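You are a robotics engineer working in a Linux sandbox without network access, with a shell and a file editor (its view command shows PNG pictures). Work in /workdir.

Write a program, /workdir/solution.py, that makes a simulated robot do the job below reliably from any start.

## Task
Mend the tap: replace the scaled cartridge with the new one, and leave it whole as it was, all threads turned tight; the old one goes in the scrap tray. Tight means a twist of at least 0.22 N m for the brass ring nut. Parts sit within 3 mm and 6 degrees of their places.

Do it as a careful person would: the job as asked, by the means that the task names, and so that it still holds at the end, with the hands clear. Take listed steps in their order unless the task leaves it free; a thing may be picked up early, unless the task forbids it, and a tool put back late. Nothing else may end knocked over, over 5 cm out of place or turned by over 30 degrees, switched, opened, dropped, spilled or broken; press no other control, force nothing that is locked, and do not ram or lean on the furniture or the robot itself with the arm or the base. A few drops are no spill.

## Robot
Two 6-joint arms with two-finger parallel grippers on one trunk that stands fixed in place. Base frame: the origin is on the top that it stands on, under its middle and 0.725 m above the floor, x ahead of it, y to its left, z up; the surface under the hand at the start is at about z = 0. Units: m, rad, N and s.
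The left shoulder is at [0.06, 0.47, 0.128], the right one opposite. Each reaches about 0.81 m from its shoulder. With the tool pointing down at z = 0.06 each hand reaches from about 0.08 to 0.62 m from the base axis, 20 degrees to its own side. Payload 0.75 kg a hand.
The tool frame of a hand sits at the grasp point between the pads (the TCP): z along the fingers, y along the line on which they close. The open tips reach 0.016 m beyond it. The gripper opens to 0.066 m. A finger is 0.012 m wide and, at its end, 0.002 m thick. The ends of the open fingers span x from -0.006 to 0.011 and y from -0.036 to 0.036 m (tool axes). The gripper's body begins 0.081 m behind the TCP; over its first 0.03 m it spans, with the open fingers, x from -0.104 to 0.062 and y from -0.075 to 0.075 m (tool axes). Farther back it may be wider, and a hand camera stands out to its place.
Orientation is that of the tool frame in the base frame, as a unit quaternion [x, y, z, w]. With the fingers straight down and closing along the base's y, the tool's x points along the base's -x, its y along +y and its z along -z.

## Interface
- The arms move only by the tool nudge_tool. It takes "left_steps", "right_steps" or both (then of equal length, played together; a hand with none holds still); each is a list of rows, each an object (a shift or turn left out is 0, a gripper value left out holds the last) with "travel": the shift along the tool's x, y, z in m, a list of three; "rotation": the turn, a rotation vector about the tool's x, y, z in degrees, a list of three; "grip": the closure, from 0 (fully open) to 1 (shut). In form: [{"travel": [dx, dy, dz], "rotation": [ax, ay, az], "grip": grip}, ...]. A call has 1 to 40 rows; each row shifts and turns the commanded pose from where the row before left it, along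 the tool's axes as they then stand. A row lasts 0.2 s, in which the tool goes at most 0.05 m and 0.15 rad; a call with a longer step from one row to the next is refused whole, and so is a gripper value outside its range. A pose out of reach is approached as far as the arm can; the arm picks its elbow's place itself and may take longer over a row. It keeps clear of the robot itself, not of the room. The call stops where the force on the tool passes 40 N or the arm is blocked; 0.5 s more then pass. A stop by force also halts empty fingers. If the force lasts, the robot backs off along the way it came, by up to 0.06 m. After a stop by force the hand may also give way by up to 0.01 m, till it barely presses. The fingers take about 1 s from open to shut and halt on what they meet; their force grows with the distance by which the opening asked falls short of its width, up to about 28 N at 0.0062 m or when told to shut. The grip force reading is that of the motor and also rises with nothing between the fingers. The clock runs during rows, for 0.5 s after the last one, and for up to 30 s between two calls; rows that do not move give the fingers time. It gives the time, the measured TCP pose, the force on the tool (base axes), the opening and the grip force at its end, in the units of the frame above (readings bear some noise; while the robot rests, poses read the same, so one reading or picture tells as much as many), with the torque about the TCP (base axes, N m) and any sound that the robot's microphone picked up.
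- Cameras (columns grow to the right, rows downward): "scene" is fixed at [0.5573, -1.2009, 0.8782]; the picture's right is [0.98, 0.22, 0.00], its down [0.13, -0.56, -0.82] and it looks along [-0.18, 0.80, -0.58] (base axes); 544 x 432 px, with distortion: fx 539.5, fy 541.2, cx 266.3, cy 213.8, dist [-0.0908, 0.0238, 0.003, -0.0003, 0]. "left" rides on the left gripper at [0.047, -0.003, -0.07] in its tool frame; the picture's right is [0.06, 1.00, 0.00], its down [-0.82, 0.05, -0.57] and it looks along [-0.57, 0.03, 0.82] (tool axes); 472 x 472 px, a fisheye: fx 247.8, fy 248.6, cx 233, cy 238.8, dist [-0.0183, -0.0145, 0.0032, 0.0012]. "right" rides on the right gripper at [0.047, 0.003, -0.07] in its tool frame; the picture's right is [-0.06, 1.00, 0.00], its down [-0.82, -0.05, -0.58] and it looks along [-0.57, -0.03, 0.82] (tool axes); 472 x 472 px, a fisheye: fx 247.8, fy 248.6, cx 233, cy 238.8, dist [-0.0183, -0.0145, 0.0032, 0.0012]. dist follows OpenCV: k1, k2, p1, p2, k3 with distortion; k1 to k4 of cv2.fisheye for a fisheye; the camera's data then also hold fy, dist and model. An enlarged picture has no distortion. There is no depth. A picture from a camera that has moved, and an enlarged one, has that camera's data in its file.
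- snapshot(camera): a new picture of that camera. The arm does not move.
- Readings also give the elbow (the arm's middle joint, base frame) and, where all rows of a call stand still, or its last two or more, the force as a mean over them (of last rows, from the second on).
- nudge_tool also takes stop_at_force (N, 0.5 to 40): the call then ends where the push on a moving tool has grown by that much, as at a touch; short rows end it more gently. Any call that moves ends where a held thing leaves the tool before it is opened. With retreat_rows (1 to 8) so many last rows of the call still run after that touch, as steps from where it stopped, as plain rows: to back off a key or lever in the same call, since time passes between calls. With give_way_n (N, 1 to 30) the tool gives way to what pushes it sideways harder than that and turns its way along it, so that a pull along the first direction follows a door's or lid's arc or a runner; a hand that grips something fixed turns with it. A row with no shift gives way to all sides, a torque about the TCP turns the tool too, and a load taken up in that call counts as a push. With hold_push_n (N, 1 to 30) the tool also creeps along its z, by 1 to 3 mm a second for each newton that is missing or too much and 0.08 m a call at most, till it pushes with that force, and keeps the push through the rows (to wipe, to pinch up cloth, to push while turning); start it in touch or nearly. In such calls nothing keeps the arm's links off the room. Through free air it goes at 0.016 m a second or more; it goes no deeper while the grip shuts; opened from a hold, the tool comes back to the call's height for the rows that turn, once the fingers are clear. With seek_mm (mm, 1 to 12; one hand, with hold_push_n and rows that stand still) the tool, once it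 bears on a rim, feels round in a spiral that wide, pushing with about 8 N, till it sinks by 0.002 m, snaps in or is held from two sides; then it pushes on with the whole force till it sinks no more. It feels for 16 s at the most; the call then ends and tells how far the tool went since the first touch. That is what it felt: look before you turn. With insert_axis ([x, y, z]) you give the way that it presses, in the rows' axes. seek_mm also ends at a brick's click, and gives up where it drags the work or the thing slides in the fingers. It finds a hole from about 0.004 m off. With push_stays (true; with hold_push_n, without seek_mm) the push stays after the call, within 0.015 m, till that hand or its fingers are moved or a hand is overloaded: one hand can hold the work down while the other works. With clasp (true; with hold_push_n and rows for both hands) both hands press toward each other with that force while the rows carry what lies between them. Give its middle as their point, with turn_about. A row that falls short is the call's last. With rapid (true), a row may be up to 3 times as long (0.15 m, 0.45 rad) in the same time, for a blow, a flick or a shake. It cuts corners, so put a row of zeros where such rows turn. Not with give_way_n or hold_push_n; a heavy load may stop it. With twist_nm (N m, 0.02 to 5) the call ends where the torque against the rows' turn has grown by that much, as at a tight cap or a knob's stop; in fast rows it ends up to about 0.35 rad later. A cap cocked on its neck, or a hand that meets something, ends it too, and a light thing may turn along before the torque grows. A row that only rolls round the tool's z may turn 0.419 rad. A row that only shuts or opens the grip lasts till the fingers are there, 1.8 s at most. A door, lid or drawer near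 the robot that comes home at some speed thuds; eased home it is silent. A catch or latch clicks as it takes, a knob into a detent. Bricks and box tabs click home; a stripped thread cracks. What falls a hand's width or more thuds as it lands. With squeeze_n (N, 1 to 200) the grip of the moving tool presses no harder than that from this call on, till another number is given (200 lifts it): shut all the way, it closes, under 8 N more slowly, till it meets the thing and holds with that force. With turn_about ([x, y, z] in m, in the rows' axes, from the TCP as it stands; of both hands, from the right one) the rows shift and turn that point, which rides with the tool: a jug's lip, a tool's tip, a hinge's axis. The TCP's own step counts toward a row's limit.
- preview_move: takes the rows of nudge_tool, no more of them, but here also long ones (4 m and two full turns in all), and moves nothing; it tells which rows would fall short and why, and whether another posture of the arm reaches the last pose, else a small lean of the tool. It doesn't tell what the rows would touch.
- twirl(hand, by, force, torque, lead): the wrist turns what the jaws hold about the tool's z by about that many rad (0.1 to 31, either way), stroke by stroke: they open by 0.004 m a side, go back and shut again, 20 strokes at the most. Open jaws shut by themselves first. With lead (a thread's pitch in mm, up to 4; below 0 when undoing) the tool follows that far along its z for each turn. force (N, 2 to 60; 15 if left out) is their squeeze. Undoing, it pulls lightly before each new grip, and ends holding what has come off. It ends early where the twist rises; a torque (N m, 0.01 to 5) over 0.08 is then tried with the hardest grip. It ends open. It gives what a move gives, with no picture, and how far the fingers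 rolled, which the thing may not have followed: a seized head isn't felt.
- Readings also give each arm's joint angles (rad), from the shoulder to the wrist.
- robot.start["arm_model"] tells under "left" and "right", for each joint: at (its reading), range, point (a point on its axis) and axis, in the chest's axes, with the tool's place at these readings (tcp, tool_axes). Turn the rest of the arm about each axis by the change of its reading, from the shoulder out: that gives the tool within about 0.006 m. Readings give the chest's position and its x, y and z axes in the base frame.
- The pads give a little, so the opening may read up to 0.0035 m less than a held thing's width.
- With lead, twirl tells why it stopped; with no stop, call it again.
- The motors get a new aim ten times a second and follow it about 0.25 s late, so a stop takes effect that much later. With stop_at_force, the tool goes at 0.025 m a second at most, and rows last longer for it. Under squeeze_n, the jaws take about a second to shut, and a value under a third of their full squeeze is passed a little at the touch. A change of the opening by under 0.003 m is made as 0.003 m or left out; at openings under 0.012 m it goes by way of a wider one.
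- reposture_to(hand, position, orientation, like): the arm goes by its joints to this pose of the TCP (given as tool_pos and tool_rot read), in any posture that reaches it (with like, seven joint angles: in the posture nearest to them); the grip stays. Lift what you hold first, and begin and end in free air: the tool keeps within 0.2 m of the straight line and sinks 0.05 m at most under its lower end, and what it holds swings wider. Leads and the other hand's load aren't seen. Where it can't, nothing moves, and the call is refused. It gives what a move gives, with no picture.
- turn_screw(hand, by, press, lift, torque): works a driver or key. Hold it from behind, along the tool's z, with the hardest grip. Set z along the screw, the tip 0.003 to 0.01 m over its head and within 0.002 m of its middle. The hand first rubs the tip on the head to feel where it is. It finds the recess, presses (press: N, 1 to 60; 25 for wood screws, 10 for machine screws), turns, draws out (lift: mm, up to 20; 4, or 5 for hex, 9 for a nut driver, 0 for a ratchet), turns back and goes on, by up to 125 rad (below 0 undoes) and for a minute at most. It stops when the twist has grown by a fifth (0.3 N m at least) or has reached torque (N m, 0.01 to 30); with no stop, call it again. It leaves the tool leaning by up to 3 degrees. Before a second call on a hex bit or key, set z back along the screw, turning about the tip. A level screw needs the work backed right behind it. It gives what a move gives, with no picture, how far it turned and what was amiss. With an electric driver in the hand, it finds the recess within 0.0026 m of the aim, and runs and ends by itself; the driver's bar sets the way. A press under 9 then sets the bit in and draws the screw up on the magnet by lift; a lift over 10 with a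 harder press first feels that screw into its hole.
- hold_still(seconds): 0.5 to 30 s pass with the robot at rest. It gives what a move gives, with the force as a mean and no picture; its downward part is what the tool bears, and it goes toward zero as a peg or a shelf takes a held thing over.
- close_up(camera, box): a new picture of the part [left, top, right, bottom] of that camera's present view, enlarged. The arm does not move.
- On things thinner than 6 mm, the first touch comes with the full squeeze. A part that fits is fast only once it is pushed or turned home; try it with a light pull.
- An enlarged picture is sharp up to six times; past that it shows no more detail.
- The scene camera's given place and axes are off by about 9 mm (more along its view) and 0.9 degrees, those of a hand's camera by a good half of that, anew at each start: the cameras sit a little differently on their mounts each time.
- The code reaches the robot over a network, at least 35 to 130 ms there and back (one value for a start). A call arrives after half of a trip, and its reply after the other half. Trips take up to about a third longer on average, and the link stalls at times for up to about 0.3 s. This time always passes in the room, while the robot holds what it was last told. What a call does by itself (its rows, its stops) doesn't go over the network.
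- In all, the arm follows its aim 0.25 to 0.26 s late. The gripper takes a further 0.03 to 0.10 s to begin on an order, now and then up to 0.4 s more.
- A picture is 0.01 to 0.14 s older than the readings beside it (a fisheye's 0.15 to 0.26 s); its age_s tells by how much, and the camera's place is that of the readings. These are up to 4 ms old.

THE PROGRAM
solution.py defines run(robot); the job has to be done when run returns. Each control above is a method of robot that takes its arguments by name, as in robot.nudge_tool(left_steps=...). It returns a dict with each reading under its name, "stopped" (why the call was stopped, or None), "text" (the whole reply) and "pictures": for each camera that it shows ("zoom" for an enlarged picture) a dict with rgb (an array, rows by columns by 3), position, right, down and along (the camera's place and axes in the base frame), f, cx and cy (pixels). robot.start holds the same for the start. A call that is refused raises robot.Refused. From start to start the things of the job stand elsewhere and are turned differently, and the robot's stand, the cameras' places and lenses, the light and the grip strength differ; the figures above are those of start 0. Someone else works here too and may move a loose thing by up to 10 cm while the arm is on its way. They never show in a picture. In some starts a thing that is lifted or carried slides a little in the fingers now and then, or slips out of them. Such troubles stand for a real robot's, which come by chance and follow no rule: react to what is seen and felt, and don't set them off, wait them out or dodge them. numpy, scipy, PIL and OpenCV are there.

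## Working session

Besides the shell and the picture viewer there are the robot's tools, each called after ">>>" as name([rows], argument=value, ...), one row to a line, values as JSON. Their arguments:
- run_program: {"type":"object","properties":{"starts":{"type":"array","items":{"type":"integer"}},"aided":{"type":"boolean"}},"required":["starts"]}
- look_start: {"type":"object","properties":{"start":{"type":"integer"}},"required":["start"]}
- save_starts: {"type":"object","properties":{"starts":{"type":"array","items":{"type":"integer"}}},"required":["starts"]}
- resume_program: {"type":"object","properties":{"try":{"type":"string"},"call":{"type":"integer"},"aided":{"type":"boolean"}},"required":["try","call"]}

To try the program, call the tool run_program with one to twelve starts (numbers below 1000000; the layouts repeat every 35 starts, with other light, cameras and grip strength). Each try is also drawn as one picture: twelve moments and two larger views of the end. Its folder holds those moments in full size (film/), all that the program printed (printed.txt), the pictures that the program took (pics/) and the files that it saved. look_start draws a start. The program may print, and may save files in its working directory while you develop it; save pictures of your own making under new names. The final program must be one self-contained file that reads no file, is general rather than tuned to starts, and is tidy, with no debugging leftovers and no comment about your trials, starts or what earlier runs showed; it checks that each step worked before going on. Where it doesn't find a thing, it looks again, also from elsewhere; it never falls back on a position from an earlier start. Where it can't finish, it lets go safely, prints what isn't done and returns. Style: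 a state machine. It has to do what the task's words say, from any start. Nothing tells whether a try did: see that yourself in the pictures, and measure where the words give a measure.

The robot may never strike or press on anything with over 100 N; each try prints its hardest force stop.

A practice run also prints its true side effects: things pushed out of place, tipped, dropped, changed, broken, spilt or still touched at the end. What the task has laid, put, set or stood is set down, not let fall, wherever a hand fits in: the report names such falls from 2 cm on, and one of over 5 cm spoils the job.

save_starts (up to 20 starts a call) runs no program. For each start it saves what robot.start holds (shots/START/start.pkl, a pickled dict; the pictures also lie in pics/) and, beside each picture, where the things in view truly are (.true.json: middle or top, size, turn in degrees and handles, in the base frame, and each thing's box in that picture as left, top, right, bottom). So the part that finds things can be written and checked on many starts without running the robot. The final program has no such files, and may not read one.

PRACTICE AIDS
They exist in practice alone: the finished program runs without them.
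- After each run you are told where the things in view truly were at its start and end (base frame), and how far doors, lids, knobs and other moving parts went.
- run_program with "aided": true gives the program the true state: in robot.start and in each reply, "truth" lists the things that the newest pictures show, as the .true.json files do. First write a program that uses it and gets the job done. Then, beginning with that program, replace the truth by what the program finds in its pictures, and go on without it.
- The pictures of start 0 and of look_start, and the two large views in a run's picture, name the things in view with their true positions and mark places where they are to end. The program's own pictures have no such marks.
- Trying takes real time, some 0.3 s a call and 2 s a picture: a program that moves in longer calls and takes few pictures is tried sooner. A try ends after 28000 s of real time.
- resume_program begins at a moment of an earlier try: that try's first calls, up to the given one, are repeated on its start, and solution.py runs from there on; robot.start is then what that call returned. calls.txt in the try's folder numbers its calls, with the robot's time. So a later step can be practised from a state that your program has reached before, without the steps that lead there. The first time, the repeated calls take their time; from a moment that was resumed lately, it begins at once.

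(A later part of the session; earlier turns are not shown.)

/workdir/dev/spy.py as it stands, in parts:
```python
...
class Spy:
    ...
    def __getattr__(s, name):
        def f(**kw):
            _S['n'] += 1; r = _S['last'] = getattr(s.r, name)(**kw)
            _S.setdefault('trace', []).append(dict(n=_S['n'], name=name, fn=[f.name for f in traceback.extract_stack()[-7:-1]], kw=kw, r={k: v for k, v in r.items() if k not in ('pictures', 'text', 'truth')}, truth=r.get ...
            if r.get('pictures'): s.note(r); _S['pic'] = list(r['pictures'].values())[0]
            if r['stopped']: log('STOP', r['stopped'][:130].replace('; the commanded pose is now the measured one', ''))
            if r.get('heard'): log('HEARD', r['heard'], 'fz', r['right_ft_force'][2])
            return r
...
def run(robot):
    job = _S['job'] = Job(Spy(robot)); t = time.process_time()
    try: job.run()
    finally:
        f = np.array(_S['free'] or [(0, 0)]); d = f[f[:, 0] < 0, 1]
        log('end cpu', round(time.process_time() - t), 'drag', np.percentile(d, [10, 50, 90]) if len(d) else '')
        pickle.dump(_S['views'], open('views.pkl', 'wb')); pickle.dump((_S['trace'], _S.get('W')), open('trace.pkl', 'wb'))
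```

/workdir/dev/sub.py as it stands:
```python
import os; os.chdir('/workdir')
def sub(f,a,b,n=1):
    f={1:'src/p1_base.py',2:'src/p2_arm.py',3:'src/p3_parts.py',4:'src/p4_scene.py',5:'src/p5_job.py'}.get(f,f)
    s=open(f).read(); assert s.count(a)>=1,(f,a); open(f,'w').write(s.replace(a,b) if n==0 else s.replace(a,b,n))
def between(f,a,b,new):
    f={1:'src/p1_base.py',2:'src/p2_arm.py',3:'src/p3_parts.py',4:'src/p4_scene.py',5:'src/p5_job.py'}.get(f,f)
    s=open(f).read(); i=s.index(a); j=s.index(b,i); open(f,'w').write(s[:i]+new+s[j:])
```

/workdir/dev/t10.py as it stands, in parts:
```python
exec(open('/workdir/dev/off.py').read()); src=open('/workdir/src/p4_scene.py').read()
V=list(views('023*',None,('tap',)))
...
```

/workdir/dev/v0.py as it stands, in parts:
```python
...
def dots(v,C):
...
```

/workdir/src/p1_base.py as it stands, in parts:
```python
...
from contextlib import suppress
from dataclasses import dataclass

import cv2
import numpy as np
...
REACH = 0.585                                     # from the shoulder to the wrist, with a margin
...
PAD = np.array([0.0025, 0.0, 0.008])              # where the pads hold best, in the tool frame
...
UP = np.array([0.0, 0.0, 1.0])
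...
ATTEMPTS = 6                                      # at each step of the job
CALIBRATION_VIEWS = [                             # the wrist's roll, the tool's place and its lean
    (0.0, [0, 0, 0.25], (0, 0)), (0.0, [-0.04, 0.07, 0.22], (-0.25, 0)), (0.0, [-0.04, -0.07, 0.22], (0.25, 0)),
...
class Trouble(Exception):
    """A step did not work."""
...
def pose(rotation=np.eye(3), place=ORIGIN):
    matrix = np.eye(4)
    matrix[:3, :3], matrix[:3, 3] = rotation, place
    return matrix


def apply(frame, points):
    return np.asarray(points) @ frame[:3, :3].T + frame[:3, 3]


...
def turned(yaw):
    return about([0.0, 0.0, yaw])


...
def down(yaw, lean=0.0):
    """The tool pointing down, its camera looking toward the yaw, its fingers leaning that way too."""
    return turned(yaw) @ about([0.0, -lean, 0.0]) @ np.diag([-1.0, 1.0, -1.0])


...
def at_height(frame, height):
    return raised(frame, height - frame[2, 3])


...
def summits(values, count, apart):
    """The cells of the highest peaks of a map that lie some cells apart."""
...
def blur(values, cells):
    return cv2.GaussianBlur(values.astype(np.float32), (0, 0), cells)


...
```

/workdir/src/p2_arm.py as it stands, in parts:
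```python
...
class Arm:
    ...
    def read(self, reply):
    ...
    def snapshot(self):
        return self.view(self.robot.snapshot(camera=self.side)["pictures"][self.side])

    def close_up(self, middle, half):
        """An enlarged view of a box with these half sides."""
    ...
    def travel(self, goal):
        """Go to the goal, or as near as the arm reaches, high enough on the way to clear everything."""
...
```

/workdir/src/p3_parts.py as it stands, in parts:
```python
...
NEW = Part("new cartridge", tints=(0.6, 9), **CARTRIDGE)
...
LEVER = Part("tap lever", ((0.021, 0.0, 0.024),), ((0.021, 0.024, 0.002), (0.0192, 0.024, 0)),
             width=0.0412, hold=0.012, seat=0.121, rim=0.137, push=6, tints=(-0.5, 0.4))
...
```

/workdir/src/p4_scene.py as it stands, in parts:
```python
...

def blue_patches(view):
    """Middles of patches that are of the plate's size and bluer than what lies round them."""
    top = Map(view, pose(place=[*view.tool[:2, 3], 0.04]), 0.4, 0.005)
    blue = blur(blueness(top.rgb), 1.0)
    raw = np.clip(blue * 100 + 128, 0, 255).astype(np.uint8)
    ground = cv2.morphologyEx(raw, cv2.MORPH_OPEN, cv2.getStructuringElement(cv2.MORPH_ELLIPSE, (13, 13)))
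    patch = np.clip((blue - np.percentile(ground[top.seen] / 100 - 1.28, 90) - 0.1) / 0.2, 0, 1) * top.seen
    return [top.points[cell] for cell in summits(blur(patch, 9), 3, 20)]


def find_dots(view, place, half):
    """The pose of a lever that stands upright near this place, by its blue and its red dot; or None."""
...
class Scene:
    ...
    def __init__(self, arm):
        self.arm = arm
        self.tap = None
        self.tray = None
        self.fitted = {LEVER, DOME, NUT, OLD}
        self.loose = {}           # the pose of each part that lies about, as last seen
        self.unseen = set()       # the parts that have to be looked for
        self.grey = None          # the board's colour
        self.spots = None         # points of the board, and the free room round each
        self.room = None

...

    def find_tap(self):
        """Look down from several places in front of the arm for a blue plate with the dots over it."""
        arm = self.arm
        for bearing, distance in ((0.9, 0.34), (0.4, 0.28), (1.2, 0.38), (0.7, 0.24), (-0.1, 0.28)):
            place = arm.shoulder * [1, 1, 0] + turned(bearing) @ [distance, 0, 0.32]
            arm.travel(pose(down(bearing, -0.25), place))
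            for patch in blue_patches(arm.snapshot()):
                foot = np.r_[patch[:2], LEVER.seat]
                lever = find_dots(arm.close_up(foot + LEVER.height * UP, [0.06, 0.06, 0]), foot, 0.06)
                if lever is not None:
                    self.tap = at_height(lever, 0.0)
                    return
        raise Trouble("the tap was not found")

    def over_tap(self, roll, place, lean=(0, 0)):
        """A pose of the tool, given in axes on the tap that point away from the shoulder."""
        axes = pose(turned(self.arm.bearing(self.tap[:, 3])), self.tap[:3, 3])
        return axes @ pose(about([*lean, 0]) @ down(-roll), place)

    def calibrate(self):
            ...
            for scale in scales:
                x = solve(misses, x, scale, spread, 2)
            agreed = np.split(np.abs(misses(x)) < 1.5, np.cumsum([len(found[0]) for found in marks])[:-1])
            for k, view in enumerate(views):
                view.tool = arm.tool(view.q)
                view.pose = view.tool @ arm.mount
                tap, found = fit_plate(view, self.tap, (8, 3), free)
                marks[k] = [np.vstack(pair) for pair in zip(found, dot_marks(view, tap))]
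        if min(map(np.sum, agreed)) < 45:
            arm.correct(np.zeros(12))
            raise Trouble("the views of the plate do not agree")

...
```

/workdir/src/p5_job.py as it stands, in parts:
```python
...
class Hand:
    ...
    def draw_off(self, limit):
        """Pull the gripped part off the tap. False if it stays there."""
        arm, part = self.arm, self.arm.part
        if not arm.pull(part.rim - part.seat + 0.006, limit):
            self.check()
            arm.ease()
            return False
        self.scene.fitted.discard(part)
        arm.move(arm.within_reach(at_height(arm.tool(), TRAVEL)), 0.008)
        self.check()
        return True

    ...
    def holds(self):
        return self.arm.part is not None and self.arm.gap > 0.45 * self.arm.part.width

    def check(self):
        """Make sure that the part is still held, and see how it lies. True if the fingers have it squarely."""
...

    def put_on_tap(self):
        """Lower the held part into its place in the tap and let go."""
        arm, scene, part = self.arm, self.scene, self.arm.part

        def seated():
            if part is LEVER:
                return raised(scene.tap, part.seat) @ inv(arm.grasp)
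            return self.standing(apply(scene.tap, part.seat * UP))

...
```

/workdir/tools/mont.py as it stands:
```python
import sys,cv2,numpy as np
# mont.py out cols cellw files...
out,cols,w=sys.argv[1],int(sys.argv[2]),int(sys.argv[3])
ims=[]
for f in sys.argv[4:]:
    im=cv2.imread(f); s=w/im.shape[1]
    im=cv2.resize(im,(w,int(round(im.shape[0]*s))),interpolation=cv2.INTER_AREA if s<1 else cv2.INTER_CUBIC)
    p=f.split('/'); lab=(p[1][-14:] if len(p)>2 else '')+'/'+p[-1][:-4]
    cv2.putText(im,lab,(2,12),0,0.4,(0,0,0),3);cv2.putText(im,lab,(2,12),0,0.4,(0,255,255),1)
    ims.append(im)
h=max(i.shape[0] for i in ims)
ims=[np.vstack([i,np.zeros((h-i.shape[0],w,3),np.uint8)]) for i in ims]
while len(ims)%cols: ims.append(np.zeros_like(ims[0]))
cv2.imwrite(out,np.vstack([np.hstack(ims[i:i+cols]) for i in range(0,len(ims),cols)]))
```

View /workdir/runs/024_start27/film.png

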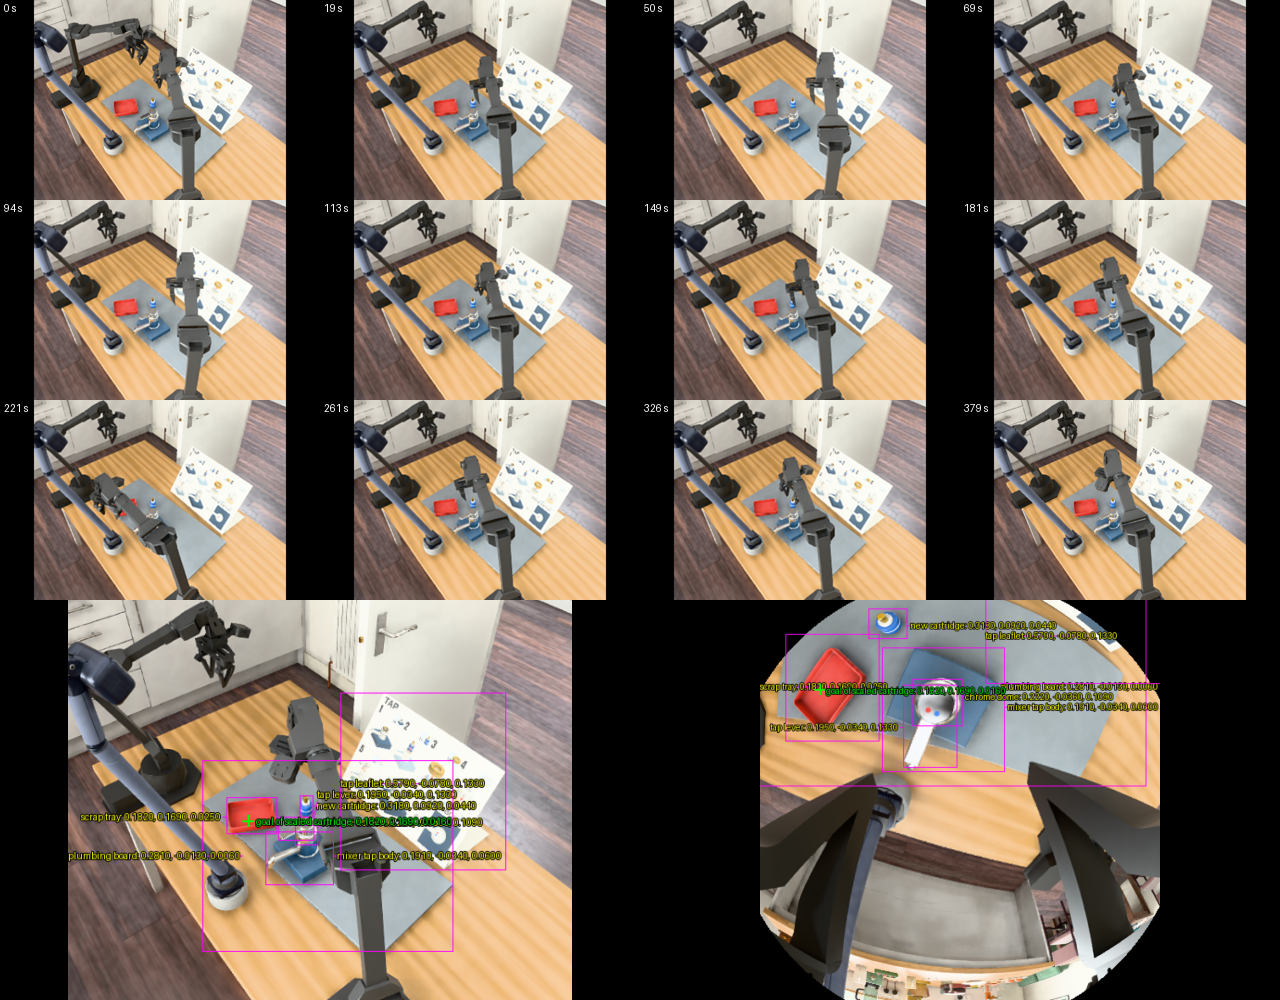

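```bash
cd /workdir && ls runs/024_start27/pics | head -12; head -8 runs/024_start27/calls.txt; python tools/mont.py pics/a.png 3 400 $(ls runs/024_start27/pics/*.png | grep -v '/000' | head -3); tools/lg 024 17 | sed -n '/pull scaled/,/brass/p' | tail -14; tools/lg 024 28 | grep -E "^[0-9]+ tap|TIGHT"
```

```text
000_left.json
000_left.png
000_right.json
000_right.png
000_scene.json
000_scene.png
004_right.json
004_right.png
005_zoom.json
005_zoom.png
007_zoom.json
007_zoom.png
1 3.8 s nudge_tool
2 7.4 s nudge_tool
3 7.5 s snapshot
4 7.6 s close_up
5 10.0 s nudge_tool
6 10.1 s close_up
7 12.6 s nudge_tool
8 12.7 s close_up
354 tap True [47 57 47 57] [-0.5 0.2] 0.0 err [-0 -0.4]
382 touch tip [0.2 0.1 73.7] fz 21.19
383 hand new cartridge [-3 -0 55.8] d [-3.2 0 -6.4] [0.1 -7.3 0 ] [0.73, 0.73, 0.8] 0.0106 err [-1.3 -1.1 5.3] tilt 8/0
383 TROUBLE the new cartridge did not go in gap 0.0106
405 pull new cartridge True fz -10.1 side 7
408 tap True [51 54 51 54] [-0.7 -0 ] 0.0 err [0 0.3]
410 hand new cartridge [-2 -0.5 59.6] d [1 -0.5 3.8] [0.1 5.9 0 ] [0.58, 0.71, 0.71] 0.0106 err [0.9 -0.7 2.2] tilt 4/4
411 tap True [40 54 49 54] [-0.6 -0.1] -0.0 err [0.1 0.4]
432 touch tip [-0.2 0 101.3] fz 7.23
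443 touch tip [0.6 -0.6 76.5] fz 17.58
444 hand new cartridge [-4.3 -0.2 56.6] d [-2.4 0.3 -3 ] [0.1 -6.4 0 ] [0.53, 0.68, 0.77] 0.0108 err [-0.3 -0.7 4.3] tilt 7/0
455 tap True [48 65 48 65] [-0.8 0.3] 0.0 err [-0.3 0.3]
456 locate new cartridge [0.5 0.1 74 ] [0.75] err [-0.5 -0.2 -0.5] tilt 0/0
460 locate brass ring nut [-46.5 -152.4 12.6] [0.89] err [-0.6 -1.9 0.6] tilt 0/0
40 tap True [46 76 46 76] [0 0] 0.0 err [0.8 -0.6]
93 tap True [34 41 39 41] [-0.1 -0.2] -0.0 err [0.7 -0.8]
162 tap True [65 41 65 41] [-0 -0.1] -0.0 err [0.7 -0.7]
277 tap True [29 22 29 22] [-0.5 -0.2] -0.1 err [0.3 0.1]
376 tap True [25 16 25 16] [-0.1 -0.6] -0.6 err [0.7 0.1]
417 tap True [39 52 44 52] [0.1 -1.4] -0.9 err [-0.1 -0.6]
445 tap True [28 44 39 44] [0.2 -1.6] -0.9 err [0 -0.8]
487 tap True [32 41 41 41] [0.2 -1.5] -0.9 err [-0 -0.6]
493 tap True [57 61 59 61] [0.2 -1.5] -0.9 err [0 -0.6]
597 TIGHT True foot 99.0 grip 32.7 gap 0.047 151:8 151:7 151:11 -148:-11 -148:-10 -147:-9 -48:-11 -48:42 -47:75
601 tap True [64 45 64 45] [0.5 -3.1] -1.9 err [0.4 -0.7]
630 tap True [37 38 41 38] [0.2 -3.1] -1.9 err [0 -0.7]
660 tap True [38 44 43 44] [0.4 -3 ] -1.9 err [0.3 -0.6]
685 tap True [19 42 40 42] [2.4 -3.4] -1.9 err [2.3 -0.8]
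714 tap True [35 38 37 57] [0.2 -3.1] -1.9 err [0 -0.7]
752 tap True [32 54 44 54] [0.5 -3.1] -1.9 err [0.4 -0.7]
788 tap True [26 51 47 51] [0.5 -3 ] -1.8 err [0.4 -0.6]
```

View /workdir/pics/a.png

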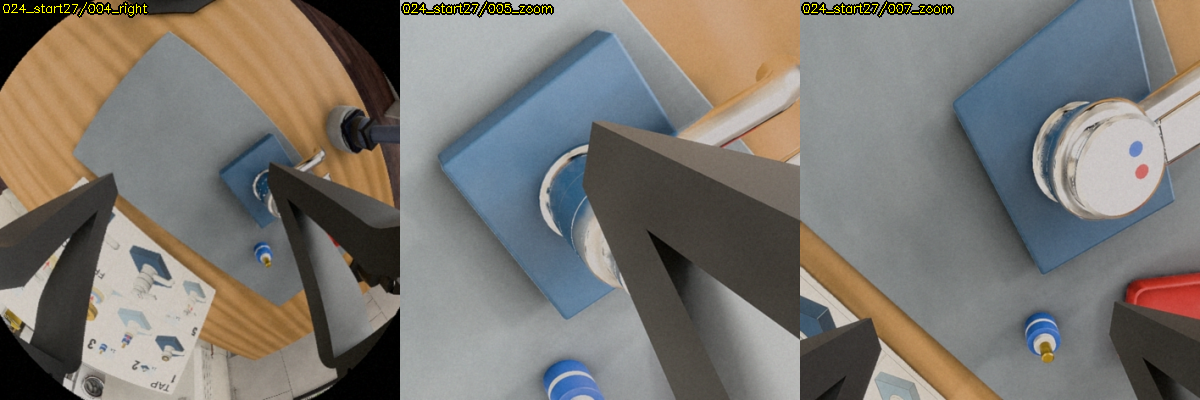

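```bash
cd /workdir && cat > dev/t11.py <<'EOF'
exec(open('/workdir/dev/off.py').read())
import sys
for f in sorted(sum([glob.glob(f'runs/{p}*/trace.pkl') for p in sys.argv[1:]],[])):
    T,W=pickle.load(open(f,'rb')); F=lambda d:d['r'].get('right_mean force',d['r']['right_ft_force'])
    X=[(apply(d['tool'],PAD)[2],F(d)[2]) for d in T if 'tool' in d and 'put_on_tap' in d['fn'] and 'steer' in d['fn']]
    n=[d['n'] for d in T if 'tool' in d and 'put_on_tap' in d['fn'] and 'steer' in d['fn']]
    if not X: continue
    k=np.argmax(np.diff(n)>15)+1; X=np.array(X[:k]); z=X[:,0]-X[:,0].min()
    L=open(f.replace('trace.pkl','log.txt')).read().split('\n')
    print(f[5:-10].replace('_start','/'),'run %.0f end %.0f'%(X[z>.003,1].max(),X[-1,1]),'pull',*[l.split()[-3] for l in L if ' pull ' in l][:4],'snap',*[l.split()[-1] for l in L if 'HEARD snap' in l],'maxF %.0f'%max(norm(d['r']['right_ft_force']) for d in T if 'right_ft_force' in d['r']),{l.split()[2] for l in L if 'HEARD' in l}-{'pop','snap'} or '')
EOF
python dev/t11.py 022 023 024
python - <<'EOF'
exec(open('/workdir/dev/sub.py').read())
between(4,"    def find_tap(self):","    def over_tap(",'''    def find_tap(self):
        """Look down from one place after another for a blue plate, and from over it for the lever's dots."""
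        arm = self.arm
        for bearing, distance in islice(self.lookouts, len(LOOKOUTS)):
            place = arm.shoulder * [1, 1, 0] + turned(bearing) @ [distance, 0, 0.32]
            arm.travel(pose(down(bearing, -0.25), place))
            for patch in blue_patches(arm.snapshot(), arm.shoulder, REACH):
                arm.travel(pose(down(arm.bearing(patch)), [*patch[:2], place[2]]))
                for middle in blue_patches(arm.snapshot(), patch, 0.1):
                    foot = np.r_[middle[:2], LEVER.seat]
                    lever = find_dots(arm.close_up(foot + LEVER.height * UP, [0.06, 0.06, 0]), foot, 0.06)
                    if lever is not None:
                        self.tap = at_height(lever, 0.0)
                        return
        raise Trouble("the tap was not found")

''')
sub(4,'''def blue_patches(view):
    """Middles of patches that are of the plate's size and bluer than what lies round them."""''','''def blue_patches(view, place, within):
    """Middles of patches near a place that are of the plate's size and bluer than what lies round them."""''')
sub(4,"""    return [top.points[cell] for cell in summits(blur(patch, 9), 3, 20)]""","""    size = blur(patch * (norm(top.points[..., :2] - place[:2], axis=-1) < within + 0.03), 9)
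    return [top.points[cell] for cell in summits(size, 2, 30) if size[cell] > 0.1]""")
sub(4,"        self.tap = None\n","        self.lookouts = cycle(LOOKOUTS)\n        self.tap = None\n")
sub(4,"if min(map(np.sum, agreed)) < 45:","if min(map(np.sum, agreed)) < 45 or (np.abs(x / spread)[3:] > 3.5).any():")
sub(1,"from dataclasses import dataclass\n","from dataclasses import dataclass\nfrom itertools import cycle, islice\n")
sub(1,"CALIBRATION_VIEWS = [ ","LOOKOUTS = [(0.9, 0.34), (0.4, 0.28), (1.2, 0.38), (0.7, 0.24), (-0.1, 0.28)]   # bearing and distance from the shoulder\nCALIBRATION_VIEWS = [ ")
sub(5,"""        self.check()
        if not borne or""","""        if part is not NEW:       # the tap now hides most of a cartridge
            self.check()
        if not (borne and self.holds()) or""")
EOF
grep -h calib runs/02[2-4]*/log.txt | awk '{$1=$2="";print}' | sed 's/.*lift//; s/[][]//g' | python -c "
import sys,numpy as np; X=np.array([l.split() for l in sys.stdin],float); print(np.sort(abs(X),0)[-2])"
```

```text
022/12 run 6 end 2 pull -12.6 -7.4 -6.2 -13.0 snap 15.8 maxF 20 
022/21 run 6 end 5 pull -12.4 -5.2 -3.4 -17.2 snap 15.9 18.0 maxF 21 
022/4 run 6 end 5 pull -20.3 -10.3 -5.8 -20.3 snap 24.3 25.5 maxF 26 
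022/6 run 6 end 2 pull -16.5 -15.7 -4.7 -18.5 snap 19.9 22.9 maxF 25 
022/7 run 6 end 4 pull -15.6 -5.4 -5.8 -16.5 snap 2.1 22.9 maxF 23 {'thud'}
023/10 run 8 end 4 pull -8.7 -10.3 -5.3 -18.6 snap 21.1 25.1 maxF 25 
023/12 run 7 end 4 pull -10.3 -13.7 -4.9 -12.9 snap 15.4 24.2 maxF 26 
023/13 run 7 end 4 pull -9.0 -13.1 -5.0 -17.7 snap 21.1 22.5 maxF 23 
023/14 run 8 end 3 pull -17.9 -15.4 -5.9 -12.7 snap maxF 21 
023/15 run 9 end 4 pull -12.9 -16.6 -5.0 -22.7 snap 22.5 22.7 maxF 23 
023/5 run 8 end 5 pull -15.7 -15.0 -4.5 -23.0 snap 16.4 20.8 maxF 24 
023/8 run 7 end 3 pull -9.0 -17.5 -4.7 -16.6 snap 18.3 22.6 maxF 23 
024/11 run 8 end 2 pull -7.4 -5.6 -5.1 -18.0 snap 20.2 26.4 maxF 27 
024/16 run 6 end 2 pull -21.2 -8.5 -5.4 -21.9 snap 22.7 18.4 maxF 23 
024/17 run 7 end 21 pull -8.6 -9.2 -5.5 -13.9 snap 19.1 21.0 maxF 22 
024/18 run 6 end 3 pull -6.8 -13.2 -4.8 -18.1 snap 20.7 23.5 maxF 24 
024/19 run 9 end 4 pull -14.9 -8.0 -6.1 -23.9 snap 18.1 19.4 maxF 24 
024/20 run 9 end 1 pull -17.0 -15.5 -4.8 -12.8 snap 20.9 20.7 maxF 21 
024/22 run 7 end 4 pull -15.9 -8.8 -5.9 -13.4 snap 24.2 24.0 maxF 25 
024/23 run 8 end 3 pull -19.2 -15.0 -5.7 -12.7 snap 20.1 19.7 maxF 20 
024/25 run 8 end 4 pull -15.5 -14.8 -6.1 -21.0 snap 22.5 17.6 maxF 23 
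024/26 run 8 end 4 pull -17.2 -8.6 -5.1 -18.4 snap 16.6 17.8 maxF 19 
024/28 run 7 end 4 pull -17.9 -9.4 -4.4 -21.3 snap 20.7 21.0 maxF 25 
[ 2.9  0.3  0.8  4.   2.6  4.3  6.7  7.  10.1]
```

```bash
cd /workdir && wc src/* && cat tools/mk
```

```text
  276  1496 11617 src/p1_base.py
  255  1346 11650 src/p2_arm.py
  142   953  7304 src/p3_parts.py
  405  2675 21725 src/p4_scene.py
  458  1830 17989 src/p5_job.py
 1536  8300 70285 total
#!/bin/bash
cd /workdir; if [ "$1" = final ]; then cat src/p*.py > solution.py; else cat src/p*.py dev/spy.py $1 > solution.py; fi; python -m pyflakes solution.py 2>/dev/null | head; python -c "import ast;ast.parse(open('solution.py').read())"
```

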